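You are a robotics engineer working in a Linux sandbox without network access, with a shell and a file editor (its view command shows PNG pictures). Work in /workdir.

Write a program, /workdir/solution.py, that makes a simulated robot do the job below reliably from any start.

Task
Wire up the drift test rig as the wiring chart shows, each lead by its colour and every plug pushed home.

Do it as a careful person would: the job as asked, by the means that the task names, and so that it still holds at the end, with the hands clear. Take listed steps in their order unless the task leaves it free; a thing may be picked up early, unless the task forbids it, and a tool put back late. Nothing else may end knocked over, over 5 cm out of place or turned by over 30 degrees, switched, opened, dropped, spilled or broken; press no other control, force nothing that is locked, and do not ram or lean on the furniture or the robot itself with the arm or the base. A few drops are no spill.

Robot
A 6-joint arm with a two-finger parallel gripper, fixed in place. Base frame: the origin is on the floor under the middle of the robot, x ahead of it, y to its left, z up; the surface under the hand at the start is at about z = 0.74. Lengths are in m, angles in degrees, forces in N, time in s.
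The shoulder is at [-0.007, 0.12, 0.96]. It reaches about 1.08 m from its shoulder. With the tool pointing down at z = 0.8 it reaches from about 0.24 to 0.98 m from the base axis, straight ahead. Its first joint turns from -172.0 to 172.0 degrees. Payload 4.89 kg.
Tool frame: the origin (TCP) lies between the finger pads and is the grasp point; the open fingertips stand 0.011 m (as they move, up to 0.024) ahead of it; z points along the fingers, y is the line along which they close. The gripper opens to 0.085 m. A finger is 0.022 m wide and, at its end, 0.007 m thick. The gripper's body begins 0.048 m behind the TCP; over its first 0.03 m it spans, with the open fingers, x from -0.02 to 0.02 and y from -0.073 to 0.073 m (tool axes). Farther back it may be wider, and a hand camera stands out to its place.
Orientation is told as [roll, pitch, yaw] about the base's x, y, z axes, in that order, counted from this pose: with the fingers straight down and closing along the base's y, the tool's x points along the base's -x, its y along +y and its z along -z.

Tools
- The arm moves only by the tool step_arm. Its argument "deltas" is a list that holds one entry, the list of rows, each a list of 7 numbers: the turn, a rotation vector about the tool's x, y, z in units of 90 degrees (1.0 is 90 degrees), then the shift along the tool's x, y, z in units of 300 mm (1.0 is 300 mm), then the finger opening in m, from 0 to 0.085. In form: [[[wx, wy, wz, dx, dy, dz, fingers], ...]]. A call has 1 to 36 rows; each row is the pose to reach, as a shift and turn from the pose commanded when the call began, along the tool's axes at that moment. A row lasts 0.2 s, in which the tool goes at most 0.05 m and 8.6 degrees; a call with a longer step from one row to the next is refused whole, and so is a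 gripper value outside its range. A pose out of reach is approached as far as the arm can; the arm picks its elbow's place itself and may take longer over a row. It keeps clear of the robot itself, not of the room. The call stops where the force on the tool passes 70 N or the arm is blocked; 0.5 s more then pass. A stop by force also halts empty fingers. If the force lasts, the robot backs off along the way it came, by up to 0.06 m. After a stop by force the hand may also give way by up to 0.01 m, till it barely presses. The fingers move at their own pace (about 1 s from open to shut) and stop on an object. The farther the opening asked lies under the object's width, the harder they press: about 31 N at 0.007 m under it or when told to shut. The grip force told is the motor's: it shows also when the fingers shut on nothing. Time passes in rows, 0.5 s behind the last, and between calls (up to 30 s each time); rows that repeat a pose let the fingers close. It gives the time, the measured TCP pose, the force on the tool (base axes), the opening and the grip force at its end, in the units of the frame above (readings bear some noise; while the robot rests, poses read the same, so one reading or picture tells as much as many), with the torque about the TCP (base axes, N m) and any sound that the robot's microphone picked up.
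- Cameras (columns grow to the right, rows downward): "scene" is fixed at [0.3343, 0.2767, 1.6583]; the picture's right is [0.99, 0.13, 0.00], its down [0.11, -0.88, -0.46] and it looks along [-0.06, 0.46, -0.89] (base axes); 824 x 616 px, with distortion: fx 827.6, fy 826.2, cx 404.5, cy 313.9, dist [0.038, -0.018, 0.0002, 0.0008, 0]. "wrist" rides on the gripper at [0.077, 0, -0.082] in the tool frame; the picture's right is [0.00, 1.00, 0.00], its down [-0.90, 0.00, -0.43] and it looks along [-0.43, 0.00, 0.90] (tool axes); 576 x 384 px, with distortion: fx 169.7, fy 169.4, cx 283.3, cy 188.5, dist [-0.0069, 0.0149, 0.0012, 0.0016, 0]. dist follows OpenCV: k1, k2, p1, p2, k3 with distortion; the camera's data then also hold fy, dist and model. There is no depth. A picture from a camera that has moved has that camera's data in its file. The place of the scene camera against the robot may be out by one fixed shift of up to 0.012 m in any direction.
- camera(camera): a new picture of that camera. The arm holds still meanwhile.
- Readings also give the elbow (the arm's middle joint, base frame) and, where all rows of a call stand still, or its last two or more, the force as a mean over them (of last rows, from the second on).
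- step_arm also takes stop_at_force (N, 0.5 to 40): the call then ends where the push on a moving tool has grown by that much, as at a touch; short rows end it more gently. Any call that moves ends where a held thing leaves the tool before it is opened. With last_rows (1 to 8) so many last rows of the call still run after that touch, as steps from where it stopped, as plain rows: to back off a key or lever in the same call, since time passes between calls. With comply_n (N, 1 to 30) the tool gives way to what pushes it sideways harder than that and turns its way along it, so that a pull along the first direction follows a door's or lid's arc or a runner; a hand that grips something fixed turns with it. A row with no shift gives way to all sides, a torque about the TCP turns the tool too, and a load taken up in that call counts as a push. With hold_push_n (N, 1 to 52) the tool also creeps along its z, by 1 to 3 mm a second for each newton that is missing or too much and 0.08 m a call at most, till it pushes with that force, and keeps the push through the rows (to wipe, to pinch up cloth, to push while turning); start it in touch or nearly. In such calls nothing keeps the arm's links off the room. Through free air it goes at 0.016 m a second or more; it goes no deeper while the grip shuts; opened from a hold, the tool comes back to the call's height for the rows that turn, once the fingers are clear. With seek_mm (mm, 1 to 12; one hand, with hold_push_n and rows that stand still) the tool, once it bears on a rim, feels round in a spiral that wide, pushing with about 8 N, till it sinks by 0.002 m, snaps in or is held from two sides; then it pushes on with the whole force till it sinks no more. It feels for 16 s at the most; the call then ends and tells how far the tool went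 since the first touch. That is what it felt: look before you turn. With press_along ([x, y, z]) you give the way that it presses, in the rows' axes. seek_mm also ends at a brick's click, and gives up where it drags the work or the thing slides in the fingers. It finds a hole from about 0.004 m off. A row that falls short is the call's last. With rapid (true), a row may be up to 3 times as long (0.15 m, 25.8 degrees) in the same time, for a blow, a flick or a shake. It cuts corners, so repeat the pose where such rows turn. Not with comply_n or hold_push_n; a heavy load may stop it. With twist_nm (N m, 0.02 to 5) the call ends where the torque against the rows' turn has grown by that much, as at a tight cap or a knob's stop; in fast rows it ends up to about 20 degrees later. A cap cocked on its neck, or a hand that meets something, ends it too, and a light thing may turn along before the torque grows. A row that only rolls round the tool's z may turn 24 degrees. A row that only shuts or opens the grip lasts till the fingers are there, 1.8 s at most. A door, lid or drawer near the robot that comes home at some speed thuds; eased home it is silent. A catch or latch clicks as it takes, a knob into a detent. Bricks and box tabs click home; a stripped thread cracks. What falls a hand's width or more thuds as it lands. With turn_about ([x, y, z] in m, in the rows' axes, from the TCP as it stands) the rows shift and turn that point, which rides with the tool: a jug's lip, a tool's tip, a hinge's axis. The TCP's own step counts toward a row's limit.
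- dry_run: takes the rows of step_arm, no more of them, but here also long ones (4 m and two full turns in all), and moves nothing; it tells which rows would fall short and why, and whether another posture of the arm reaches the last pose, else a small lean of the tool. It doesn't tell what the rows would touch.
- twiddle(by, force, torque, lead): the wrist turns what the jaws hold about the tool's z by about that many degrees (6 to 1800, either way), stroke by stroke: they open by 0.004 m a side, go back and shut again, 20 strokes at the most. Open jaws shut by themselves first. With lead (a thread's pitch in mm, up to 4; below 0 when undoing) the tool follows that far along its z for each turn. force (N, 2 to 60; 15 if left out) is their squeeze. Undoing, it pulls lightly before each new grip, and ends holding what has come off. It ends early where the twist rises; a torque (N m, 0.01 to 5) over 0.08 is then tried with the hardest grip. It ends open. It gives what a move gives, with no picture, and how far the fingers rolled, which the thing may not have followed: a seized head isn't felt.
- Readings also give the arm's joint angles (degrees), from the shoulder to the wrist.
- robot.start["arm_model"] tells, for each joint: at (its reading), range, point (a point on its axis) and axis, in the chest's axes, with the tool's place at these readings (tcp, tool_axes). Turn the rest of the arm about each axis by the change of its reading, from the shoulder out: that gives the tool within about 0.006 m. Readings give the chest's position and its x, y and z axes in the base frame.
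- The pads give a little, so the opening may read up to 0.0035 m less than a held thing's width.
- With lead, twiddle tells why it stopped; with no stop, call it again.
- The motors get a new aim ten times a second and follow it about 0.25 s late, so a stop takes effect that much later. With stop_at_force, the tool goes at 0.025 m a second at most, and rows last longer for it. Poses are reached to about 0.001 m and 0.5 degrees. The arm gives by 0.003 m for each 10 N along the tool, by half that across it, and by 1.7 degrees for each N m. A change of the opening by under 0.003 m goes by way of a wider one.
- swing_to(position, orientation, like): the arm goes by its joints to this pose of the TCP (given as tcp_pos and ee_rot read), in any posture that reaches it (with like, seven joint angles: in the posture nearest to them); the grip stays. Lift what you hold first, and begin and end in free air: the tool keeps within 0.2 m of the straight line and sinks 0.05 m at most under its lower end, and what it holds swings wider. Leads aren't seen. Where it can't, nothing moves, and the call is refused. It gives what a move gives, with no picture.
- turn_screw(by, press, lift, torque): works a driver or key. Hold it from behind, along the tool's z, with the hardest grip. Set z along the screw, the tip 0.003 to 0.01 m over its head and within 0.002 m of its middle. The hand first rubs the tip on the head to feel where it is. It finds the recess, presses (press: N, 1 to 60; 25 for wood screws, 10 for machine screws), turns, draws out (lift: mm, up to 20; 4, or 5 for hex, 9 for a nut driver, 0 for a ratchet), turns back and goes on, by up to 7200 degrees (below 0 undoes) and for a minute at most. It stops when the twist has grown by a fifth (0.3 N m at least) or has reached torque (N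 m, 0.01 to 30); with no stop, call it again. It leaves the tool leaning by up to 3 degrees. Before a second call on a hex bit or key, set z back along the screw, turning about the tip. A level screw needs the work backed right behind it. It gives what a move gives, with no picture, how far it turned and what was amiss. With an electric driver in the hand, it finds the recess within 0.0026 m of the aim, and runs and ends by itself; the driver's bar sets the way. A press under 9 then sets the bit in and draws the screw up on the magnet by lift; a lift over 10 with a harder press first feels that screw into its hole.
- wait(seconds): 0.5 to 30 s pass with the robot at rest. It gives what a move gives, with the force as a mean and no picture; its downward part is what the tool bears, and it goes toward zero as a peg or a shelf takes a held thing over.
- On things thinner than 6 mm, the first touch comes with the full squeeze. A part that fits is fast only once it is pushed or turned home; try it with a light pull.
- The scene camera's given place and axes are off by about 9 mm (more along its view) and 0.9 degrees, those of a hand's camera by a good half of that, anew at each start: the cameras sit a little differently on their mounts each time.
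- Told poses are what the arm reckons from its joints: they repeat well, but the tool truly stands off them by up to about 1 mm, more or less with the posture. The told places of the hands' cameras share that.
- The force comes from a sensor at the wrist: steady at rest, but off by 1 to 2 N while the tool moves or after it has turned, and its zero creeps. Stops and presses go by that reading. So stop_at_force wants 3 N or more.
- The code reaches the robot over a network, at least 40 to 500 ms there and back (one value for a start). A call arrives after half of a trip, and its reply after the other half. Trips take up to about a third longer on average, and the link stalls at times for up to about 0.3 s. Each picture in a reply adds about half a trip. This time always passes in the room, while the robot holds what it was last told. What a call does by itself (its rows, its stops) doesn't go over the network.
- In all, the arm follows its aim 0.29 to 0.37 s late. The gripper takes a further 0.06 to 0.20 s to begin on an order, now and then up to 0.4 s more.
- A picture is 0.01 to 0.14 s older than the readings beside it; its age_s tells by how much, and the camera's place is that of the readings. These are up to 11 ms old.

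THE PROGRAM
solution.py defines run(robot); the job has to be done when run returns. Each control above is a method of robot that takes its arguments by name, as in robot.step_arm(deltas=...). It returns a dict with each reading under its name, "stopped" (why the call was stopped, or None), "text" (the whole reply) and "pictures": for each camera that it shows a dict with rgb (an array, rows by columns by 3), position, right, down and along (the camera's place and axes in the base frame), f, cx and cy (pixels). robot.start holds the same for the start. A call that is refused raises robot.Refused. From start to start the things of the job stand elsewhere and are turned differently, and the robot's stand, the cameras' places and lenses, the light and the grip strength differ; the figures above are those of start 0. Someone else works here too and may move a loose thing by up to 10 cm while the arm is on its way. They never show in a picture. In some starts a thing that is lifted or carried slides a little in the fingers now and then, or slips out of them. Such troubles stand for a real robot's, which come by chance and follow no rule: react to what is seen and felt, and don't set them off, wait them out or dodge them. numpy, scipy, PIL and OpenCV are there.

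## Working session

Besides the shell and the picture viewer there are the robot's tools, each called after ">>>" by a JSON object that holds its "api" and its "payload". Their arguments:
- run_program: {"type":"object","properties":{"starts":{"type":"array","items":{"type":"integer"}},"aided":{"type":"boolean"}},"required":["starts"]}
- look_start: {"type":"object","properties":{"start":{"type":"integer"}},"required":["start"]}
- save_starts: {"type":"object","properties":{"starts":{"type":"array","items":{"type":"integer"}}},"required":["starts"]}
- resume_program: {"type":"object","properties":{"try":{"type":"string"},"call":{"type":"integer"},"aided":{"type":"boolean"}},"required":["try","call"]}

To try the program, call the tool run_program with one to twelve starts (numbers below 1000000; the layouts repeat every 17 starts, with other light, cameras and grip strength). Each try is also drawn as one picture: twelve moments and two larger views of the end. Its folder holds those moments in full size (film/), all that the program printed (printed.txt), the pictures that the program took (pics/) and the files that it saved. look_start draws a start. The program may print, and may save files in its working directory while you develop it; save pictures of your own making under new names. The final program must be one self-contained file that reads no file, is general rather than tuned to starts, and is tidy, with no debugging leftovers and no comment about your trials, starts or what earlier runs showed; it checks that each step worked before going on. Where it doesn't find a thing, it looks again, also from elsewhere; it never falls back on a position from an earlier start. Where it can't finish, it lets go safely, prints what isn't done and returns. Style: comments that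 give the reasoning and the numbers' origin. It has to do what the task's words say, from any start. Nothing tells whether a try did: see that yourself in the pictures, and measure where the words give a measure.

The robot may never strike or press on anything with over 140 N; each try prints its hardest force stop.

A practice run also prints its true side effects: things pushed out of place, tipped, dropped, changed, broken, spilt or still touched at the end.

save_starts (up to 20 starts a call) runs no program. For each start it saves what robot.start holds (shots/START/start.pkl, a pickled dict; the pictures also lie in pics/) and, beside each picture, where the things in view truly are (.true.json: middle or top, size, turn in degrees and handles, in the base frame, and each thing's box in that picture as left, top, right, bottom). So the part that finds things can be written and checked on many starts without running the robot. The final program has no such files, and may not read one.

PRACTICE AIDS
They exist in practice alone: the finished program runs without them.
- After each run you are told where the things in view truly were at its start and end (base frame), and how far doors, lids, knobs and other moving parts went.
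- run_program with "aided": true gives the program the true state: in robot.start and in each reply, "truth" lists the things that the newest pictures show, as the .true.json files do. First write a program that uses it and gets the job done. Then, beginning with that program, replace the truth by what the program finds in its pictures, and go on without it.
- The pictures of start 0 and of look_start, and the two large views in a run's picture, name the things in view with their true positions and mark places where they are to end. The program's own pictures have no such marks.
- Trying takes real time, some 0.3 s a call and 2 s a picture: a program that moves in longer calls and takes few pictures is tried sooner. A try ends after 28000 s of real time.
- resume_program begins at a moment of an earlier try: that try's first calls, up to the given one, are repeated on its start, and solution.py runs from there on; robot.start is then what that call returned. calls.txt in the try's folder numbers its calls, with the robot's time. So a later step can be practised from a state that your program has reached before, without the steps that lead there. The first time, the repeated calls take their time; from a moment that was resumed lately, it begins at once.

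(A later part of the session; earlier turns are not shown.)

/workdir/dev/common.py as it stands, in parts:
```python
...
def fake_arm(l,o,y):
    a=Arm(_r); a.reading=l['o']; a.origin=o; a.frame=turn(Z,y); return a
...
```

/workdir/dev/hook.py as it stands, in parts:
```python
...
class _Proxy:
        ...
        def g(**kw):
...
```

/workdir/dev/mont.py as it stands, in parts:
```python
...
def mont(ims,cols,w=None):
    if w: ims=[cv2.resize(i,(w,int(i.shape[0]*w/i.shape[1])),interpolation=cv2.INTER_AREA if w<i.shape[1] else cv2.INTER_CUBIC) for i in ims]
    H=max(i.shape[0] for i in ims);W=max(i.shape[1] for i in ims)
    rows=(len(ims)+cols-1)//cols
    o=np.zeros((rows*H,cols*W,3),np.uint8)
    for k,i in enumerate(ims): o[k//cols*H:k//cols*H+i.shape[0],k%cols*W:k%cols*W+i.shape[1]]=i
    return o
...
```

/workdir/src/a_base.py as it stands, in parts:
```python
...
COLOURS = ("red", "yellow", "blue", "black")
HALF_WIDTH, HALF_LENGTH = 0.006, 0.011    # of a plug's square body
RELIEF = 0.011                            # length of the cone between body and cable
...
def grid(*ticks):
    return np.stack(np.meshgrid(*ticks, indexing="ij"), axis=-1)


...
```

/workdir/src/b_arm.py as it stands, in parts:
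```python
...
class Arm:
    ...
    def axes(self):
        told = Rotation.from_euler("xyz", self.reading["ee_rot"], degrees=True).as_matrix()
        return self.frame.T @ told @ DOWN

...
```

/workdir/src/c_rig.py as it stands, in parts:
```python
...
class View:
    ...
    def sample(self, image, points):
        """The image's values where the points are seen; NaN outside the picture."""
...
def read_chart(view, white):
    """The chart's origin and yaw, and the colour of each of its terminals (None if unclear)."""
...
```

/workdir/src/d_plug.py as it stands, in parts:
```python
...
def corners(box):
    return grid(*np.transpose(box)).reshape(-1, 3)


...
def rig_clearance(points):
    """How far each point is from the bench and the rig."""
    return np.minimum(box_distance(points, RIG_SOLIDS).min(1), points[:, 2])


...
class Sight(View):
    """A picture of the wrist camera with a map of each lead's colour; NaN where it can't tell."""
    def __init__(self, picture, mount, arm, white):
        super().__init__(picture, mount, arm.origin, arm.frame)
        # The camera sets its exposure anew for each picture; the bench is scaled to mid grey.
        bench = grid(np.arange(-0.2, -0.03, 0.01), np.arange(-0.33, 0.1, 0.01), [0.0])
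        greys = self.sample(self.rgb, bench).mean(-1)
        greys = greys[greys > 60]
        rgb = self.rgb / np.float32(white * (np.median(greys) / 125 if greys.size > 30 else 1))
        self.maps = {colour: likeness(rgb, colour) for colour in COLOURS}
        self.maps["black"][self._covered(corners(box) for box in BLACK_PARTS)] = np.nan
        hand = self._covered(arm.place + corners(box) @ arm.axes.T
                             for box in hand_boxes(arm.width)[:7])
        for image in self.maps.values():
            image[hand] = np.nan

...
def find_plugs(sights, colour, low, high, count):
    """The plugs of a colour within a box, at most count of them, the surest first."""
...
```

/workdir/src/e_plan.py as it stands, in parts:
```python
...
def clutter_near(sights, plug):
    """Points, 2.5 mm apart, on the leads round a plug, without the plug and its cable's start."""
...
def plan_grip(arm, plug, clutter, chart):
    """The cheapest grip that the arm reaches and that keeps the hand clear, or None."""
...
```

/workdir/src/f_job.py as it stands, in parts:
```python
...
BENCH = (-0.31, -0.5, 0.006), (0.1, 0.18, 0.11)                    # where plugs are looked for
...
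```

```bash
cd /workdir && cat src/e_plan.py src/f_job.py dev/hook.py dev/build.sh dev/common.py dev/mont.py
```

```text
# ---------------------------------------------------------------------------------------------
# Choosing a grip

# slant is the angle from the tool's z to the pin, toward the camera.
Grip = namedtuple("Grip", "plug place axes opening slant cost")

# Beyond this lean the camera (plugging in) or the wrist (picking up) comes too near the bench.
MOST_LEAN = 56
WALL = 0.19   # y of the wall left of the bench; the rig is screwed down, so this doesn't change


def hand_points(opening):
    """Points on the hand's boxes, and how much room each needs beyond what the pads need."""
    boxes = hand_boxes(opening)
    points = [grid(*np.linspace(low, high, 4).T).reshape(-1, 3) for low, high in boxes]
    room = [0.0] * 4 + [0.002] * 2 + [0.005] * (len(boxes) - 6)
    return np.concatenate(points), np.repeat(room, 64)


def clearance(hand, place, axes, chart):
    """The hand's least spare room against bench, rig, wall and chart (origin, yaw)."""
    points = place + hand[0] @ axes.T
    ahead, aside, up = ((points - chart[0]) @ turn(Z, chart[1])).T
    lean = np.radians(CHART_LEAN)
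    to_chart = np.max([up * np.sin(lean) - ahead * np.cos(lean), abs(aside) - CHART_HALF_WIDTH,
                       up - CHART_HEIGHT], axis=0)
    # Wall and chart are known less well, and the stick and the trigger must not be touched.
    shunned = np.min([to_chart, WALL - points[:, 1],
                      box_distance(points, BLACK_PARTS[::2]).min(1)], axis=0)
    return (np.minimum(rig_clearance(points), shunned - 0.008) - hand[1]).min()


def clutter_near(sights, plug):
    """Points, 2.5 mm apart, on the leads round a plug, without the plug and its cable's start."""
    ticks = np.arange(-0.06, 0.06, 0.0025)
    points = grid(plug.middle[0] + ticks, plug.middle[1] + ticks,
                  np.arange(0.002, plug.middle[2] + 0.06, 0.0025)).reshape(-1, 3)
    points = np.concatenate([carve(sights, colour, points, 0.65 if colour == "black" else 0.5)
                             for colour in COLOURS])
    local = (points - plug.middle) @ plug.axes
    behind = np.maximum(-local[:, 2] - HALF_LENGTH - RELIEF, 0)
    own = (np.hypot(local[:, 0], local[:, 1]) < 0.0095 + 0.3 * behind) & (local[:, 2] < 0.025)
    return points[~own & (rig_clearance(points) > 0.0015)]


def settled(plug):
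    """A plug that lies on the bench lies flat on one face, which is surer than its fit."""
    pin = plug.axes[:, 2].copy()
    if plug.middle[2] > HALF_WIDTH + 0.003 or abs(pin[2]) > 0.15:
        return plug
    if abs(pin[2]) < 0.05:
        pin = unit(pin * (1, 1, 0))
    side = unit(np.cross(Z, pin))
    height = HALF_WIDTH + HALF_LENGTH * abs(pin[2])
    return plug._replace(middle=np.r_[plug.middle[:2], height],
                         axes=np.column_stack([np.cross(side, pin), side, pin]))


def grip_choices():
    """Ways to pinch a plug as (cost, roll, slant, skew, depth, opening), the best first.

    roll is round the pin, from a face; shutting fingers square a plug that is rolled or skewed.
    depth is how far the pads' corner reaches past the plug's axis; the bench allows 4.5 mm.
    A slant over MOST_LEAN can't plug in and only serves to lay the plug down better.
    """
    choices = []
    for roll, slant, skew, depth, opening in itertools.product(
            range(0, 360, 15), (25, 32, 40, 48, 55, 75, 90, 105), (0, -5, 5, -10, 10),
            (0.0065, 0.0045, 0.0025), (0.024, 0.018)):
        cost = ((wrap(4 * roll) / 100) ** 2 + abs(slant - 40) / 20 + 8 * (slant > MOST_LEAN)
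                + (skew / 9) ** 2 + ((0.0065 - depth) / 0.003) ** 2 + (opening < 0.02))
        choices.append((cost, roll, slant, skew, depth, opening))
    return sorted(choices)


GRIP_CHOICES = grip_choices()


def plan_grip(arm, plug, clutter, chart):
    """The cheapest grip that the arm reaches and that keeps the hand clear, or None."""
    plug = settled(plug)
    hands = {opening: hand_points(opening) for opening in {choice[5] for choice in GRIP_CHOICES}}
    best = None
    for cost, roll, slant, skew, depth, opening in GRIP_CHOICES:
        if best and cost >= best.cost:
            break
        side = plug.axes @ turn(Z, roll) @ turn(X, skew)
        axes = side @ turn(Y, -slant)
        if -axes[2, 2] < np.cos(np.radians(MOST_LEAN)):
            continue
        # The pads' other corner stays 3 mm behind the plug's face, which has to meet the device.
        behind = 0.003 + 0.022 * np.sin(np.radians(slant))
        place = plug.middle + side @ (-depth, 0, HALF_LENGTH - behind) - axes @ PAD_CORNER
        if clearance(hands[opening], place, axes, chart) < 0.001 or not arm.reaches(place, axes):
            continue
        boxes = hand_boxes(opening)
        boxes[0, 0, 1] = boxes[1, 1, 1] = 0.0   # with the space that the pads sweep
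        near = ramp(box_distance((clutter - place) @ axes, boxes), 0.003, 0.0)
        # 10 mm of cable is about 10 points. What the pads would pinch or land on counts most.
        cost += 1.2 * np.sqrt(near[:, :2].max(1).sum() + 0.2 * near[:, 2:].max(1).sum())
        if best is None or cost < best.cost:
            best = Grip(plug, place, axes, opening, slant, cost)
    return best


def buried(sights, colour):
    """How many square mm of a lead on the bench lie under other leads: they leave gaps in it."""
    points = grid(np.arange(-0.32, -0.035, 0.001), np.arange(-0.45, 0.16, 0.001), [0.003])[:, :, 0]
    disc = cv2.getStructuringElement(cv2.MORPH_ELLIPSE, (17, 17))
    votes = np.zeros(points.shape[:2])
    for sight in sights:
        masks = {name: sight.sample(image, points) > (0.65 if name == "black" else 0.4)
                 for name, image in sight.maps.items()}
        own = masks.pop(colour)
        gaps = (cv2.morphologyEx(own.astype(np.uint8), cv2.MORPH_CLOSE, disc) > 0) & ~own
        votes += ndimage.binary_dilation(gaps & np.any(list(masks.values()), axis=0))
    return int((votes >= 2).sum())


# ---------------------------------------------------------------------------------------------
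# The job

HIGH = 0.22    # at this height the tool clears the leads' arches, and a dangling plug the bench
ARCHES = np.array([[(-0.035, -0.33, 0.0), (0.035, 0.02, 0.15)]])   # where plugged-in leads stand
BENCH = (-0.31, -0.5, 0.006), (0.1, 0.18, 0.11)                    # where plugs are looked for
SURE = 0.5     # plugs score 0.6 to 0.9, cables and shadows mostly under 0.4

# A held plug: its colour, its pin's tip in the tool frame and its slant.
Held = namedtuple("Held", "colour tip slant")


class Job:
    def __init__(self, robot):
        self.robot = robot
        self.arm = Arm(robot)
        self.open_hand = hand_points(OPEN)
        self.mount, self.white = np.zeros(6), np.ones(3)
        self.chart = None
        self.wiring = {}     # colour: its two sockets, from the left
        self.home = set()    # the sockets whose plugs are home
        self.held = None
        self.last_grips = {}

    # Moving and looking

    def picture(self, camera):
        return self.robot.camera(camera=camera)["pictures"][camera]

    def sight(self):
        return Sight(self.picture("wrist"), self.mount, self.arm, self.white)

    def move(self, *way, **options):
        """A move through free air, which has to arrive."""
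        stopped = self.arm.go(*way, **options)
        if self.held and not self.holding():
            colour, self.held = self.held.colour, None
            raise Trouble(f"the {colour} plug has left the fingers")
        if stopped or np.linalg.norm(self.arm.place - way[-1][0]) > 0.01:
            raise Trouble(f"the arm did not arrive: {stopped or 'out of reach'}")

    def is_free(self, place, axes):
        """Whether the open hand has 12 mm of room, also from the leads lying or standing about."""
        points = place + self.open_hand[0] @ axes.T
        return (clearance(self.open_hand, place, axes, self.chart) > 0.012
                and points[:, 2].min() > 0.03 and box_distance(points, ARCHES).min() > 0)

    def high_way(self, place, axes):
        """Up, round and over to above a pose. The wrist turns well inside the bench's edges."""
        def aloft(point):
            return np.array([-0.1, np.clip(point[1], -0.26, -0.02), max(HIGH, point[2])])

        now, axes_now = self.arm.place, self.arm.axes
        twist = self.arm.joints(place, axes)[6]
        return [(np.r_[now[:2], max(now[2], 0.1)], axes_now),
                (aloft(now), self.arm.eased(aloft(now), axes_now, self.arm.last_joint)),
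                (aloft(place), self.arm.eased(aloft(place), axes, twist))]

    def travel(self, place, axes):
        """Bring the open hand to a free pose: straight where that is free, else over the top."""
        way = [(place, axes)]
        turns_round = abs(self.arm.joints(place, axes)[6] - self.arm.last_joint) > 60
        if turns_round or not all(self.is_free(*row) for row in self.arm.rows(way, 0.02, 7.0)):
            way = self.high_way(place, axes) + way
        self.move(*way, grip=OPEN)

    def look_from(self, eyes, lean, yaw=0):
        """Sights from these places of the camera, beginning at the nearer end of the list."""
        axes = attitude(yaw, 0, lean)
        places = [np.array(eye) - axes @ CAMERA_AT for eye in eyes]
        if np.linalg.norm(places[-1] - self.arm.place) < np.linalg.norm(places[0] - self.arm.place):
            places.reverse()
        sights = []
        for place in places:
            self.travel(place, axes)
            sights.append(self.sight())
        return sights

    def look_at_bench(self, aside=0.0):
        return self.look_from([(-0.17, aside - 0.3, 0.24), (-0.12, aside - 0.2, 0.27),
                               (-0.18, aside - 0.12, 0.24), (-0.15, aside - 0.02, 0.24)], 5)

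    def look_at_sockets(self, sockets):
        left, right = SOCKETS[min(sockets), 1] + 0.05, SOCKETS[max(sockets), 1] - 0.06
        return self.look_from([(-0.185, left, 0.12), (-0.165, (left + right) / 2, 0.17),
                               (-0.185, right, 0.12)], -30)

    # Getting to know the place

    def spot_rig(self):
        """Rough poses of the rig: from the scene camera, then with the wrist's from about."""
        for picture in self.robot.start["pictures"].values():
            yield match_rig(View(picture))
        for bearing in (55, 20, 80):
            self.arm.origin, self.arm.frame = BENCH_Z * Z, turn(Z, bearing)
            self.move((np.array([0.5, 0.0, 0.33]), attitude(0, 0, -15)), grip=OPEN)
            for camera in ("wrist", "scene"):
                yield match_rig(View(self.picture(camera)))

    def find_rig(self):
        """Set the arm's frame to the rig's, and find the wrist camera's mount and colour cast."""
        def picture_from(eye, yaw, lean):
            axes = attitude(yaw, 0, lean)
            self.move((eye - axes @ CAMERA_AT, axes), grip=OPEN)
            return self.picture("wrist")

        for score, origin, yaw in self.spot_rig():
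            if score > 0.5:
                self.arm.origin, self.arm.frame = origin, turn(Z, yaw)
                pictures = [picture_from((-0.14, -0.155, 0.31), 0, 0)]
                score, origin, yaw = match_rig(View(pictures[0]))
                if score > 0.6:
                    break
        else:
            raise Trouble("the rig is nowhere to be seen")
        self.arm.origin, self.arm.frame = origin, turn(Z, yaw)
        # Views with the wrist turned both ways tell a shift of the camera from one of the rig.
        pictures += [picture_from(*pose) for pose in (
            ((-0.15, -0.25, 0.15), 0, -30), ((-0.15, -0.06, 0.15), 0, -30),
            ((-0.05, -0.155, 0.24), 80, 0), ((-0.04, -0.2, 0.19), 150, 40))]
        origin, yaw, self.mount, agreeing = fit_rig(pictures, origin, yaw)
        if sum(agreeing) < 24 or min(agreeing) < 3:
            raise Trouble(f"too few sockets agree between the pictures: {agreeing}")
        self.arm.origin, self.arm.frame = origin, turn(Z, yaw)
        view = View(pictures[0], self.mount, origin, self.arm.frame)
        logger = grid((-0.012, 0.008), np.arange(-0.2, -0.08, 0.005), [TOP]).reshape(-1, 3)
        white = np.nanmedian(view.sample(view.rgb, logger), axis=0) / RIG_PAINT[1][4]
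        self.white = white / white.mean()
        DEBUG(self, origin, yaw, agreeing)

    def read_wiring(self):
        axes = attitude(155, 0, 60)
        for eye in ((-0.05, -0.17, 0.29), (-0.08, -0.22, 0.33), (-0.03, -0.1, 0.31)):
            self.move((eye - axes @ CAMERA_AT, axes))
            origin, yaw, colours = read_chart(self.sight(), self.white)
            if all(colours.count(colour) == 2 for colour in COLOURS):
                self.chart = origin, yaw
                self.wiring = {colour: [k for k, seen in enumerate(colours) if seen == colour]
                               for colour in COLOURS}
                for colour, (one, other) in self.wiring.items():
                    print(f"chart: {colour} joins {SOCKET_NAMES[one]} and {SOCKET_NAMES[other]}")
                return
        raise Trouble("the chart can't be read")

    # Telling how a lead stands

    def socket_of(self, plug):
        """The socket of its colour that a plug's pin is in, or None."""
        tip = plug.middle + (HALF_LENGTH + PIN[plug.colour]) * plug.axes[:, 2]
        for socket in self.wiring[plug.colour]:
            off = tip - SOCKETS[socket]
            if np.hypot(off[0], off[1]) < 0.005 and off[2] < -0.003 and plug.axes[2, 2] < -0.9:
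                return socket
        return None

    def filled(self, colour):
        return [socket for socket in self.wiring[colour] if socket in self.home]

    def confirm(self, sights, colour):
        """Keep only those of a lead's plugs as home whose bodies are seen down on the device."""
        for socket in self.filled(colour):
            gap = seating_gap(sights, colour, socket)
            DEBUG("gap", socket, gap)
            if gap is None or gap > 0.0015:
                self.home.discard(socket)
                print(f"the {colour} plug is not seen home in {SOCKET_NAMES[socket]}")

    def grips_for(self, sights, colour, low, high):
        """Grips on those of a lead's plugs within a box that aren't home."""
        plugs = [plug for plug in find_plugs(sights, colour, low, high, 2)
                 if self.socket_of(plug) not in self.home]
        DEBUG("plugs", plugs)
        grips = [plan_grip(self.arm, plug, clutter_near(sights, plug), self.chart)
                 for plug in plugs[:2 - len(self.filled(colour))] if plug.score > SURE]
        DEBUG("grips", grips)
        self.last_grips[colour] = [grip for grip in grips if grip]
        return [grip for grip in grips if grip]

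    def next_grip(self, troubles):
        """A begun lead is finished first; then comes the one that lies on top and most free."""
        left = [colour for colour in COLOURS if len(self.filled(colour)) < 2]
        for colour in left:
            if self.filled(colour) and troubles[colour] <= min(troubles[c] for c in left) + 3:
< truncated lines 303-322 >
....width < 0.018

    def look_closely(self, grip):
        """Find the plug anew from three places near it, with the hand turned as it will grip."""
        twist = self.arm.joints(grip.place, grip.axes)[6]
        across = unit(grip.axes[:, 1] * (1, 1, 0))
        sights = []
        for aside in (0.085, -0.085, 0.0):
            place = grip.place - 0.05 * grip.axes[:, 2] + aside * across
            for _ in range(40):
                axes = self.arm.eased(place, grip.axes, twist)
                if self.is_free(place, axes):
                    break
                place = place + 0.005 * unit(np.array([-0.25, -0.155, HIGH]) - place)
            self.travel(place, axes)
            sights.append(self.sight())
        middle = grip.plug.middle
        grips = self.grips_for(sights, grip.plug.colour, middle - 0.012, middle + 0.013)
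        if not grips:
            raise Trouble(f"from near by, no {grip.plug.colour} plug can be gripped where one was")
        return grips[0]

    def pick(self, grip):
        plug, ahead = grip.plug, grip.axes[:, 2]
        if abs(self.arm.joints(grip.place, grip.axes)[6] - self.arm.last_joint) > 60:
            raise Trouble(f"the {plug.colour} plug is turned otherwise than it seemed")
        self.arm.fingers(grip.opening)
        self.move((grip.place - 0.025 * ahead, grip.axes), step=0.02)
        self.arm.go((grip.place, grip.axes), step=0.004, stop_at_force=5)
        if (grip.place - self.arm.place) @ ahead > 0.0025:
            raise Trouble(f"the fingers met something beside the {plug.colour} plug")
        if self.arm.reading["stopped"]:
            self.arm.shift(-0.001 * ahead)
        self.arm.fingers(0.0)
        if not self.holding() or self.arm.width > 0.0138:
            raise Trouble(f"the fingers shut to {self.arm.width} m, not on a plug's flats")
        # The pads centre the plug and turn it into the plane between them.
        middle = (plug.middle - self.arm.place) @ self.arm.axes * (1, 0, 1)
        pin = unit(plug.axes[:, 2] @ self.arm.axes * (1, 0, 1))
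        self.held = Held(plug.colour, middle + (HALF_LENGTH + PIN[plug.colour]) * pin,
                         np.degrees(np.arctan2(pin[0], pin[2])))
        DEBUG("held", self.held)

    def let_go(self):
        """Open just enough to spare the neighbours, and draw back along the fingers."""
        self.held = None
        if self.arm.grip < OPEN:
            self.arm.fingers(0.024)
            self.arm.shift(-0.06 * self.arm.axes[:, 2], step=0.015)

    def tip(self):
        return self.arm.place + self.arm.axes @ self.held.tip

    def pin_down(self, tip):
        """The pose that has the held pin's tip at a point, pointing down as far as it can."""
        axes = attitude(0, 0, -min(self.held.slant, MOST_LEAN + 5))
        return np.array(tip) - axes @ self.held.tip, axes

    def lift_to_front(self):
        """Bring a plug that is near the rig to before the devices, clear of their tops."""
        x, y, z = self.tip()
        self.move((self.arm.place + 0.008 * Z, self.arm.axes),
                  self.pin_down((min(x, -0.04), y, max(z, TOP) + 0.012)), step=0.015, turn_step=5)

    def put_down(self):
        """Leave the held plug where it is easily picked up again."""
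        if self.filled(self.held.colour):
            self.lift_to_front()
            y = SOCKETS[self.wiring[self.held.colour], 1].mean()
            self.move(self.pin_down((-0.05, y, TOP + 0.012)), step=0.015)
            place, axes = self.pin_down((-0.05, y, 0.004))
        else:
            axes = attitude(160, 0, min(90 - self.held.slant, MOST_LEAN))
            place = (-0.06, self.free_y, HALF_WIDTH + 0.002) - axes @ self.held.tip
            self.move(*self.high_way(place, axes))
        self.move((place + 0.02 * Z, axes), step=0.015)
        self.arm.go((place, axes), step=0.004, stop_at_force=4)
        self.let_go()

    # Plugging in

    def carry(self, socket):
        """Bring the pin over the socket from the front, so that the lead stays before the rig."""
        over = SOCKETS[socket] + 0.012 * Z
        if self.filled(self.held.colour):
            self.lift_to_front()
            self.move(self.pin_down(over - 0.04 * X), self.pin_down(over), step=0.015)
        else:
            # The other plug hangs 58 mm lower: it has to clear the leads on the bench, yet be
            # below the devices' tops when it gets to them.
            before = self.pin_down(SOCKETS[socket] + (-0.065, 0, 0.034))
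            self.move(*self.high_way(*before))
            self.move(before, step=0.025)
            self.move(self.pin_down(SOCKETS[socket] + (-0.035, 0, 0.022)), self.pin_down(over),
                      step=0.012)

    def press(self, by, step, force):
        """Go down with a guard. Returns whether the plug snapped in."""
        self.arm.shift(-by * Z, step=step, stop_at_force=force, rest=1)
        DEBUG("press", self.tip() - (0, 0, TOP), self.arm.force)
        if not self.holding():
            colour, self.held = self.held.colour, None
            raise Trouble(f"the {colour} plug has left the fingers")
        return "snap" in str(self.arm.reading.get("heard"))

    def is_caught(self):
        """Whether the pin is in a hole: only then is it held from both sides when unloaded."""
        self.arm.shift(self.arm.force[2] / 3500 * Z + 0.0007 * Z)   # the arm gives 1 mm to 3.5 N
        pushes = []
        for by in (0.002, -0.004, 0.002):
            self.arm.shift(by * Y, step=0.002, rest=2)
            pushes.append(self.arm.force[1])
        DEBUG("caught", pushes)
        return pushes[1] - pushes[0] > 3.0

    def push_home(self):
        """Push until the plug has snapped in and bears twice the 9 N that it slides at."""
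        snapped = False
        for _ in range(4):
            to_go = max(self.tip()[2] - (TOP - PIN[self.held.colour]), 0)
            snapped |= self.press(to_go + (22 - self.arm.force[2]) / 3500, 0.0012, 30)
            if self.arm.force[2] > 16 or self.arm.reading["stopped"]:
                break
        return snapped

    def enter(self, socket):
        """Feel for the hole. It takes the pin from 2 mm off, and the pads leave only x unsure."""
        for off in (0, 1, -1, 2, -2, 3, -3):
            pose = self.pin_down(SOCKETS[socket] + (0.003 * off, 0, 0.003))
            self.arm.go((np.r_[pose[0][:2], self.arm.place[2]], pose[1]))
            self.arm.go(pose, step=0.003, stop_at_force=5, rest=1)
            DEBUG("hover", self.tip() - SOCKETS[socket], self.arm.force)
            DEBUG(self.picture, "wrist")
            self.press(0.008, 0.001, 14)
            if self.tip()[2] < TOP - 0.002:
                return
            self.arm.shift(0.008 * Z)
        raise Trouble(f"the pin does not find the hole of {SOCKET_NAMES[socket]}")

    def seat(self, socket):
        """Push the plug home. One that is held askew jams half way; let loose, it stands straight."""
        for _ in range(3):
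            if self.push_home():
                self.home.add(socket)
                self.arm.shift(self.arm.force[2] / 3500 * Z)
                print(f"the {self.held.colour} plug has snapped into {SOCKET_NAMES[socket]}")
                self.let_go()
                return
            if not self.is_caught():
                raise Trouble(f"the pin is not in {SOCKET_NAMES[socket]}")
            self.arm.fingers(0.018)
            self.arm.go(self.pin_down(np.r_[SOCKETS[socket, :2], self.tip()[2] + 0.001]))
            self.arm.fingers(0.0)
        # Whether it is home without a snap is left to the next look at it.
        self.home.add(socket)
        self.let_go()

    def plug_in(self, grip, partner):
        plug = grip.plug
        self.pick(grip)
        socket = self.socket_of(plug)
        if socket is None and grip.slant > MOST_LEAN:
            self.put_down()
            return
        if socket is None:
            # The tool's y will point to the left; the U should open toward the other socket.
            empty = [k for k in self.wiring[plug.colour] if k not in self.home]
            socket = empty[-1] if (partner - plug.middle) @ grip.axes[:, 1] > 0 else empty[0]
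            self.carry(socket)
            self.enter(socket)
        self.seat(socket)

    def work(self):
        self.find_rig()
        self.read_wiring()
        troubles = dict.fromkeys(COLOURS, 0)
        for _ in range(20):
            if len(self.home) == len(SOCKETS):
                for half in ((0, 3), (4, 7)):
                    sights = self.look_at_sockets(half)
                    for colour in COLOURS:
                        if self.wiring[colour][0] in range(half[0], half[1] + 1):
                            self.confirm(sights, colour)
                if len(self.home) == len(SOCKETS):
                    return
            grip = self.next_grip(troubles)
            if grip is None:
                raise Trouble("no plug that is still loose can be seen and gripped")
            try:
                others = [g.plug.middle for g in self.last_grips[grip.plug.colour] if g is not grip]
                self.free_y = np.clip(grip.plug.middle[1], -0.26, -0.02)
                self.plug_in(self.look_closely(grip), others[0] if others else grip.plug.middle)
            except Trouble as trouble:
                print(f"trying again: {trouble}")
                troubles[grip.plug.colour] += 1
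                if self.held:
                    self.put_down()
                else:
                    self.let_go()


def run(robot):
    job = Job(robot)
    try:
        job.work()
    except Trouble as trouble:
        print(trouble)
    print(sorted(job.home))

import pickle as _pk, builtins as _bi, time as _tm, sys as _sys
_out=open('out.txt','w')
def print(*a): _bi.print(*a,file=_out,flush=True)
np.set_printoptions(precision=4,suppress=True,linewidth=200)
class _Proxy:
    def __init__(s,r): s._r=r; s.log=[]; s.n=0; s.last=r.start; s.pics=0
    def __getattr__(s,k):
        f=getattr(s._r,k)
        if k in('start','Refused'): return f
        def g(**kw):
            o=f(**kw); s.n+=1
            fr=_sys._getframe(1); names=[]
            while fr and fr.f_code.co_name!='run' and len(names)<6: names.append(fr.f_code.co_name); fr=fr.f_back
            tag='<'.join(n for n in names if n not in('go','shift','<listcomp>','picture','view'))
            if k=='camera':
                c=kw['camera']; s.log.append(dict(tag=tag[:30],cam=c,pic=o['pictures'][c],n=s.n,truth=o.get('truth'),o={a:b for a,b in s.last.items() if a not in('pictures','truth')}))
                print(f'   . #{s.n} pic {len(s.log)-1} {c} {tag}')
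            else:
                s.last=o
                odd={a:b for a,b in o.items() if a not in ['stopped','text','time_s','tcp_pos','ee_rot','contact_force','wrist_torque','gripper_width','finger_force','joint angles','elbow',"joints allow a turn about the tool's z of",'chest position','chest axes','truth','pictures','mean force'] and not a.startswith('stopped')}
                print(f"   {'!' if odd or o['stopped'] else '.'} #{s.n} t={o['time_s']} {tag}",o['tcp_pos'],o['ee_rot'],'F',o['contact_force'],'w',o['gripper_width'],o['finger_force'],'q7',o['joint angles'][6],(o['stopped'] or '')[:70],odd or '')
            return o
        return g
_run=run
def run(robot):
    p=_Proxy(robot); t=_tm.time()
    try: _run(p)
    finally:
        print('real',round(_tm.time()-t),'cpu',round(_tm.process_time())); _pk.dump(p.log,open('log.pkl','wb'))
_job=[None]
def _fmt(x):
    if isinstance(x,list): return '['+'; '.join(map(_fmt,x))+']'
    if isinstance(x,Plug): return f"{x.colour} {x.score:.2f} {(x.middle*1000).round(1)} d{x.axes[:,2].round(2)} f{x.axes[:,0].round(2)}"
    if isinstance(x,Grip): return f"cost {x.cost:.1f} slant {x.slant} op {x.opening} att {attitude_angles(x.axes).round(0)}"
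    return str(x)
def DEBUG(*a):
    if isinstance(a[0],Job):
        _job[0]=a[0]; _pk.dump((a[1],a[2],a[0].mount,a[0].white),open('cal.pkl','wb')); print('  > cal',*a[1:],a[0].mount); return
    if callable(a[0]): a[0](*a[1:]); return
    j=_job[0]; extra=''
    if a[0] in('held','hover','press') and j.arm.reading.get('truth') and j.held:
        T=[((t['centre']-j.arm.origin)@j.arm.frame,t['tilt']) for t in j.arm.reading['truth'] if t['name']==j.held.colour+' plug']
        s=np.radians(j.held.slant); c=j.arm.place+j.arm.axes@(j.held.tip-np.array([np.sin(s),0,np.cos(s)])*(PIN[j.held.colour]+0.033)/2)
        if T: t=min(T,key=lambda t:np.linalg.norm(t[0]-c)); extra=f"true-belief {((t[0]-c)*1000).round(1)} tilt {t[1]}"
    print('  >',*map(_fmt,a),extra)
#!/bin/bash
# build.sh -> dev build (logs out.txt, log.pkl, cal.pkl); build.sh final -> clean file
cd /workdir
if [ "$1" = final ]; then cat src/*.py | grep -v '^ *DEBUG(' > solution.py; else cat src/*.py $1 dev/hook.py > solution.py; fi
python3 -m py_compile solution.py && wc -l solution.py
import pickle,json,time,sys,glob; sys.path.insert(0,'/workdir/dev')
from mont import mont
for f in sorted(glob.glob('/workdir/src/*.py')): exec(open(f).read())
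DEBUG=lambda *a:None
np.set_printoptions(precision=3,suppress=True,linewidth=200)
class _R: pass
_r=_R(); _r.start=pickle.load(open('/workdir/shots/0/start.pkl','rb'))
def fake_arm(l,o,y):
    a=Arm(_r); a.reading=l['o']; a.origin=o; a.frame=turn(Z,y); return a
def draw(s,plugs,scale=1):
    im=cv2.resize(s.rgb.astype(np.uint8)[...,::-1],None,fx=scale,fy=scale,interpolation=cv2.INTER_CUBIC)
    for p in plugs:
        C=corners([(-.006,-.006,-.011),(.006,.006,.011)]); C=np.r_[C,[[0,0,0.011],[0,0,0.011+PIN[p.colour]]]]
        uv=((s.project(p.middle+C@p.axes.T)+0.5)*scale-0.5)
        for i,j in [(i,j) for i in range(8) for j in range(i) if bin(i^j).count('1')==1]+[(8,9)]:
            cv2.line(im,tuple((uv[i]*16).astype(int)),tuple((uv[j]*16).astype(int)),(0,255,0),1,cv2.LINE_AA,4)
    return im
def crop(s,p,r=30,scale=4):
    im=cv2.copyMakeBorder(draw(s,[p],scale),*[r*scale]*4,0); c=np.clip(s.project(p.middle),0,(575,383)); x,y=(c*scale).astype(int)
    return im[y:y+2*r*scale,x:x+2*r*scale]
import sys,pickle,cv2,numpy as np
def mont(ims,cols,w=None):
    if w: ims=[cv2.resize(i,(w,int(i.shape[0]*w/i.shape[1])),interpolation=cv2.INTER_AREA if w<i.shape[1] else cv2.INTER_CUBIC) for i in ims]
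    H=max(i.shape[0] for i in ims);W=max(i.shape[1] for i in ims)
    rows=(len(ims)+cols-1)//cols
    o=np.zeros((rows*H,cols*W,3),np.uint8)
    for k,i in enumerate(ims): o[k//cols*H:k//cols*H+i.shape[0],k%cols*W:k%cols*W+i.shape[1]]=i
    return o
if __name__=='__main__':
    L=pickle.load(open(sys.argv[1]+'/log.pkl','rb'))
    idx=eval(sys.argv[2]) if len(sys.argv)>2 and sys.argv[2] else range(len(L))
    cols=int(sys.argv[3]) if len(sys.argv)>3 else 3
    w=int(sys.argv[4]) if len(sys.argv)>4 else 576
    ims=[]
    for k in idx:
        im=L[k]['pic']['rgb'][...,::-1].copy(); cv2.putText(im,f"{k} {L[k]['tag']}",(5,18),0,0.6,(255,0,255),2); ims.append(im)
    cv2.imwrite('/workdir/v/a.png',mont(ims,cols,w))
```

```bash
cd /workdir && sed -n 178,208p src/f_job.py; cat dev/t_plan.py; cat dev/t_rig.py; time python3 dev/t_rig.py
```

```text
    def next_grip(self, troubles):
        """A begun lead is finished first; then comes the one that lies on top and most free."""
        left = [colour for colour in COLOURS if len(self.filled(colour)) < 2]
        for colour in left:
            if self.filled(colour) and troubles[colour] <= min(troubles[c] for c in left) + 3:
                sights = self.look_at_sockets(self.wiring[colour])
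                self.confirm(sights, colour)
                grips = self.grips_for(sights, colour, *BENCH)
                if grips:
                    return min(grips, key=lambda grip: grip.cost)
        for look in (self.look_at_bench, lambda: self.look_at_sockets((0, 3)),
                     lambda: self.look_at_sockets((4, 7)), lambda: self.look_at_bench(-0.07)):
            sights = look()
            costed = [(grip.cost + min(buried(sights, colour), 20) / 2 + 2 * troubles[colour], grip)
                      for colour in left for grip in self.grips_for(sights, colour, *BENCH)]
            DEBUG("buried", [(c, buried(sights, c)) for c in left])
            if costed:
                return min(costed, key=lambda pair: pair[0])[1]
        return None

    # Picking up and putting down

    def holding(self):
        """Whether the fingers stand as on a plug's body; a cable is 4 mm, the relief under 8."""
        return 0.0085 < self.arm.width < 0.018

    def look_closely(self, grip):
        """Find the plug anew from three places near it, with the hand turned as it will grip."""
        twist = self.arm.joints(grip.place, grip.axes)[6]
        across = unit(grip.axes[:, 1] * (1, 1, 0))
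exec(open('/workdir/dev/common.py').read())
for st in [3,11,13]:
    L=pickle.load(open(f'runs/006_start{st}/log.pkl','rb')); o,y,m=pickle.load(open(f'runs/006_start{st}/cal.pkl','rb'))
    S=[Sight(l['pic'],m,fake_arm(l,o,y),np.ones(3)) for l in L]; a=fake_arm(L[0],o,y); ch=read_chart(S[7],np.ones(3))[:2]
    for c in COLOURS:
        for p in find_plugs(S[:4],c,*BENCH,2)[:2]:
            t=time.time(); cl=clutter_near(S[:4],p); g=plan_grip(a,p,cl,ch)
            print(st,c,buried(S[:4],c),p.middle,len(cl),(round(g.cost,1),g.slant,g.opening,attitude_angles(g.axes),g.place) if g else None,round(time.time()-t,1))
import pickle,json,time
for f in ['a_base','b_arm','c_rig']: exec(open(f'/workdir/src/{f}.py').read())
np.set_printoptions(precision=3,suppress=True,linewidth=200)
class R: pass
for i in range(17):
    d=pickle.load(open(f'shots/{i}/start.pkl','rb')); r=R(); r.start=d; a=Arm(r)
    t=time.time()
    s,o,y=match_rig(View(d['pictures']['scene'])); w=match_rig(View(d['pictures']['wrist']))
    T={(x['name'],tuple(x['centre'])):x for c in ['scene','wrist'] for x in json.load(open(f'shots/{i}/pics/000_{c}.true.json'))['things']}
    P=np.array([(x['centre']-o)@turn(Z,y) for x in T.values() if 'plug' in x['name']])
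    m=[np.array(x['centre']) for x in T.values() if x['name']=='blue mailer left inner wall']
    print(i,abs(a.joints(a.place,a.axes)-d['joint angles']).max().round(2),round(s,2),o,y,'|',round(w[0],2),w[1]-o,round(time.time()-t,1),P.min(0),P.max(0),(m[0]-o)@turn(Z,45) if m else '')
L=[l['pic'] for l in pickle.load(open('runs/002_start0/log.pkl','rb')) if l['cam']=='wrist']
s,o,y=match_rig(View(L[0])); print(s,o,y); t=time.time()
o,y,m,n=fit_rig([L[k] for k in (0,4,6,9,10)],o,y); print(o*1000,y,m*1000,n,time.time()-t)
0 0.09 0.86 [0.29  0.835 0.74 ] 44.5 | 0.84 [ 0.021 -0.001  0.   ] 0.7 [-0.119 -0.326  0.006] [-0.072  0.005  0.007] [-0.09  -0.436  0.001]
1 0.1 0.82 [0.423 0.846 0.74 ] 44.5 | 0.62 [ 0.031 -0.01   0.   ] 0.7 [-0.087 -0.333  0.006] [-0.061  0.003  0.006] 
2 0.08 0.79 [0.369 0.777 0.74 ] 44.75 | 0.56 [-0.006 -0.015  0.   ] 0.9 [-0.164 -0.318  0.006] [-0.102  0.002  0.006] 
3 0.08 0.7 [0.314 0.779 0.74 ] 44.5 | 0.44 [ 0.006 -0.001  0.   ] 0.7 [-0.191 -0.307  0.006] [-0.086  0.007  0.006] 
4 0.07 0.58 [0.507 0.853 0.74 ] 39.0 | 0.26 [-0.277  0.266  0.   ] 0.5 [-0.168 -0.403  0.006] [-0.108 -0.042  0.006] 
5 0.06 0.76 [0.497 0.778 0.74 ] 43.0 | 0.38 [-0.02  -0.059  0.   ] 0.5 [-0.163 -0.361  0.006] [-0.105 -0.016  0.006] 
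6 0.07 0.82 [0.365 0.818 0.74 ] 44.25 | 0.45 [-0.029 -0.024  0.   ] 0.7 [-0.189 -0.316  0.006] [-0.121  0.025  0.006] 
7 0.07 0.83 [0.451 0.771 0.74 ] 44.75 | 0.28 [ 0.584 -0.755  0.   ] 0.5 [-0.127 -0.332  0.006] [-0.11   0.01   0.006] 
8 0.03 0.82 [0.378 0.856 0.74 ] 44.25 | 0.27 [ 0.576 -0.757  0.   ] 0.5 [-0.171 -0.323  0.006] [-0.115  0.017  0.006] 
9 0.1 0.82 [0.331 0.789 0.74 ] 45.5 | 0.0 [-0.331 -0.789 -0.74 ] 0.4 [-0.156 -0.303  0.006] [-0.062  0.01   0.006] 
10 0.06 0.65 [0.327 0.85  0.74 ] 44.75 | 0.0 [-0.327 -0.85  -0.74 ] 0.4 [-0.181 -0.352  0.006] [-0.113  0.002  0.006] 
11 0.06 0.83 [0.465 0.762 0.74 ] 44.0 | 0.71 [-0.034  0.001  0.   ] 0.5 [-0.164 -0.299  0.006] [-0.086  0.036  0.006] 
12 0.08 0.74 [0.446 0.815 0.74 ] 46.25 | 0.41 [ 0.034 -0.017  0.   ] 0.5 [-0.134 -0.364  0.006] [-0.066  0.01   0.006] 
13 0.07 0.84 [0.471 0.709 0.74 ] 45.5 | 0.81 [0.008 0.007 0.   ] 0.7 [-0.12  -0.31   0.006] [-0.075  0.017  0.006] 
14 0.11 0.76 [0.481 0.816 0.74 ] 44.0 | 0.0 [-0.481 -0.816 -0.74 ] 0.4 [-0.175 -0.329  0.006] [-0.117 -0.04   0.006] 
15 0.06 0.84 [0.436 0.852 0.74 ] 43.75 | 0.28 [ 0.528 -0.754  0.   ] 0.5 [-0.149 -0.289  0.006] [-0.076  0.038  0.006] 
16 0.07 0.81 [0.401 0.709 0.74 ] 44.75 | 0.84 [0.012 0.016 0.   ] 0.7 [-0.121 -0.312  0.006] [-0.056  0.068  0.006] [-0.08  -0.419  0.001]
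0.8520593884583775 [0.308 0.835 0.74 ] 44.75
[305.41  832.336 739.945] 44.99999846706134 [-0.196 -0.93   0.06   7.322  0.867 -1.447] [8, 8, 7, 8, 8] 0.4022674560546875
real	0m11.068s
user	0m10.434s
sys	0m0.864s
```

View /workdir/start0/pics/000_scene.png

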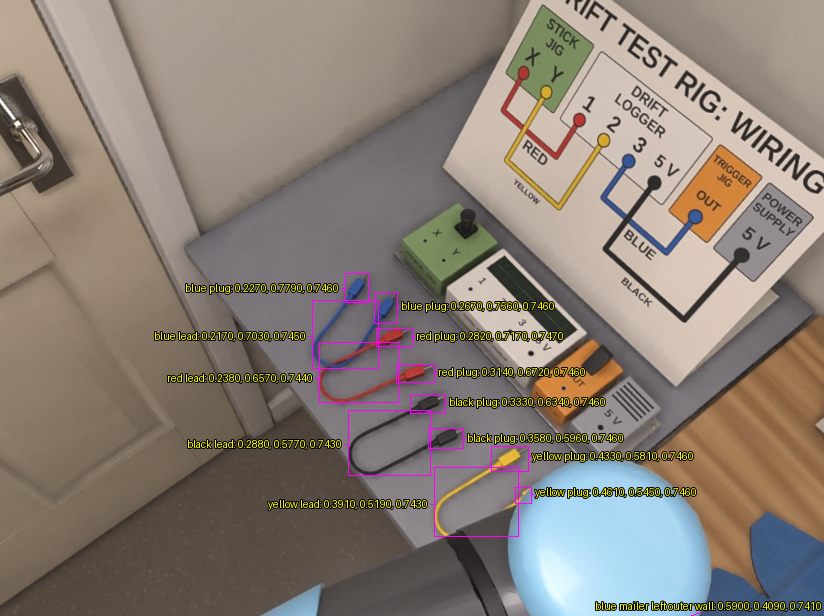

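```bash
cd /workdir && cat > dev/t_clut.py <<'EOF'
exec(open('/workdir/dev/common.py').read())
ims=[]
for st in [3,11,13]:
    L=pickle.load(open(f'runs/006_start{st}/log.pkl','rb')); o,y,m=pickle.load(open(f'runs/006_start{st}/cal.pkl','rb'))
    S=[Sight(l['pic'],m,fake_arm(l,o,y),np.ones(3)) for l in L]; a=fake_arm(L[0],o,y); ch=read_chart(S[7],np.ones(3))[:2]
    for c in COLOURS:
        for p in find_plugs(S[:4],c,*BENCH,2)[:2]:
            cl=clutter_near(S[:4],p); g=plan_grip(a,p,cl,ch)
            t=np.arange(-0.06,0.06,0.0005)
            pts=grid(p.middle[0]-t,p.middle[1]-t,[0.006])[:,:,0]
            k=np.argmin([abs(s.eye[1]-p.middle[1]) for s in S[:4]])
            im=np.nan_to_num(S[k].sample(S[k].rgb,pts)).astype(np.uint8)[...,::-1].copy()
            for q in cl: cv2.circle(im,(int((p.middle[1]-q[1]+0.06)/0.0005),int((p.middle[0]-q[0]+0.06)/0.0005)),1,(0,255,0) if q[2]<0.008 else (255,0,255),-1)
            cv2.putText(im,f"{st} {g.cost:.1f}" if g else 'none',(3,15),0,0.5,(255,255,255),1)
            ims.append(im)
cv2.imwrite('v/a.png',mont(ims,6))
EOF
python3 dev/t_clut.py
```

```text
(no output)
```

View /workdir/v/a.png

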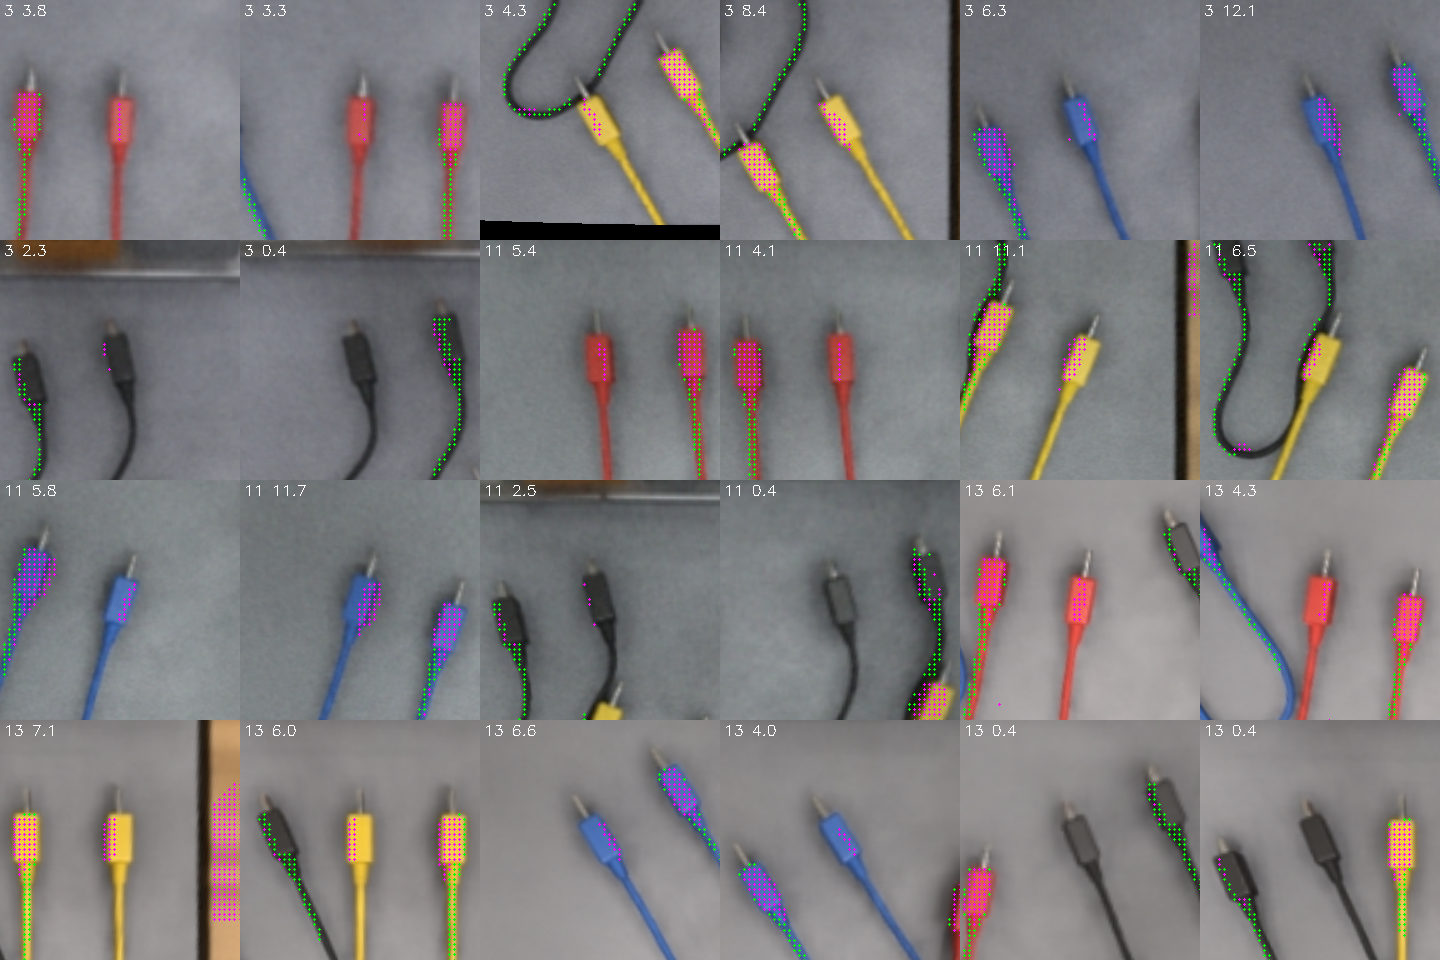

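```bash
cd /workdir && python3 - <<'EOF'
import re
p='src/e_plan.py'; s=open(p).read()
old=s[s.index('    local = (points - plug.middle) @ plug.axes'):s.index('def settled')]
new='''    local = (points - plug.middle) @ plug.axes
    behind = np.maximum(-local[:, 2] - HALF_LENGTH - RELIEF, 0)
    own = (np.hypot(local[:, 0], local[:, 1]) < 0.0095 + 0.3 * behind) & (local[:, 2] < 0.025)
    # Carving leaves a roof over the plug: what all sights show within its outline is its own.
    size = np.array([HALF_WIDTH, HALF_WIDTH, HALF_LENGTH]) + 0.001
    body = plug.middle + corners([-size - RELIEF * Z, size]) @ plug.axes.T
    own |= np.all([sight.sample(np.float32(sight.covered([body])), points) != 0
                   for sight in sights], axis=0)
    return points[~own & (rig_clearance(points) > 0.0015)]


'''
s=s.replace(old,new); open(p,'w').write(s)
p='src/d_plug.py'; s=open(p).read(); s=s.replace('_covered','covered'); open(p,'w').write(s)
EOF
python3 dev/t_plan.py | cut -c1-120; dev/build.sh
```

```text
3 red 0 [-0.127 -0.146  0.006] 300 (np.float64(0.4), 40, 0.024, array([176.635,   0.   ,  50.   ]), array([-0.145, -0.14
3 red 0 [-0.124 -0.1    0.006] 320 (np.float64(0.4), 40, 0.024, array([176.333,   0.   ,  50.   ]), array([-0.142, -0.09
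3 yellow 0 [-0.179 -0.26   0.006] 437 (np.float64(0.4), 40, 0.024, array([-150.429,   -0.   ,   53.419]), array([-0.195,
3 yellow 0 [-0.155 -0.3    0.006] 343 (np.float64(0.4), 40, 0.024, array([-150.123,   -0.   ,   54.316]), array([-0.172,
3 blue 0 [-0.122 -0.029  0.005] 419 (np.float64(1.2), 48, 0.024, array([-155.148,   -0.   ,   42.   ]), array([-0.137, -
3 blue 0 [-0.138  0.014  0.005] 298 (np.float64(1.2), 48, 0.024, array([-164.741,   -0.   ,   42.   ]), array([-0.153,  
3 black 0 [-0.07  -0.276  0.004] 86 (np.float64(0.4), 40, 0.024, array([-169.11,   -0.  ,   50.  ]), array([-0.087, -0.2
3 black 0 [-0.08  -0.231  0.005] 145 (np.float64(0.4), 40, 0.024, array([-168.264,   -0.   ,   50.   ]), array([-0.097, 
11 red 0 [-0.104 -0.098  0.006] 318 (np.float64(1.7), 40, 0.024, array([173.196,   0.   ,  50.   ]), array([-0.121, -0.0
11 red 0 [-0.101 -0.143  0.006] 328 (np.float64(0.8), 40, 0.024, array([-171.111,   -0.   ,   50.   ]), array([-0.118, -
11 yellow 0 [-0.159 -0.307  0.006] 535 (np.float64(0.8), 40, 0.024, array([152.758,   0.   ,  50.   ]), array([-0.175, -
11 yellow 0 [-0.143 -0.263  0.007] 624 (np.float64(0.8), 48, 0.024, array([158.942,   0.   ,  42.   ]), array([-0.158, -
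11 blue 0 [-0.14  -0.016  0.005] 447 (np.float64(0.4), 40, 0.024, array([162.88,   0.  ,  50.  ]), array([-0.157, -0.011
11 blue 0 [-0.127  0.028  0.005] 309 (np.float64(0.4), 40, 0.024, array([162.769,   0.   ,  50.   ]), array([-0.143,  0.
11 black 0 [-0.078 -0.262  0.005] 85 (np.float64(0.4), 40, 0.024, array([-167.9,   -0. ,   50. ]), array([-0.096, -0.266
11 black 0 [-0.089 -0.218  0.005] 389 (np.float64(0.4), 40, 0.024, array([-167.411,   -0.   ,   50.   ]), array([-0.106,
13 red 0 [-0.141 -0.135  0.005] 396 (np.float64(1.3), 40, 0.024, array([165.571,   0.   ,  50.   ]), array([-0.158, -0.1
13 red 0 [-0.132 -0.091  0.006] 441 (np.float64(1.0), 40, 0.024, array([171.122,   0.   ,  50.   ]), array([-0.149, -0.0
13 yellow 0 [-0.101 -0.316  0.005] 1362 (np.float64(0.7), 40, 0.024, array([177.769,   0.   ,  50.   ]), array([-0.118, 
13 yellow 0 [-0.1   -0.269  0.005] 436 (np.float64(0.4), 40, 0.024, array([179.277,   0.   ,  50.   ]), array([-0.118, -
13 blue 0 [-0.123  0.011  0.006] 274 (np.float64(0.4), 40, 0.024, array([-147.729,   -0.   ,   50.   ]), array([-0.137, 
13 blue 0 [-0.098 -0.028  0.006] 389 (np.float64(0.4), 40, 0.024, array([-148.234,   -0.   ,   50.   ]), array([-0.113, 
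13 black 0 [-0.115 -0.186  0.004] 387 (np.float64(0.4), 40, 0.024, array([-157.446,   -0.   ,   50.   ]), array([-0.132,
13 black 0 [-0.098 -0.228  0.005] 370 (np.float64(0.4), 40, 0.024, array([-157.992,   -0.   ,   50.   ]), array([-0.114,
1203 solution.py
```

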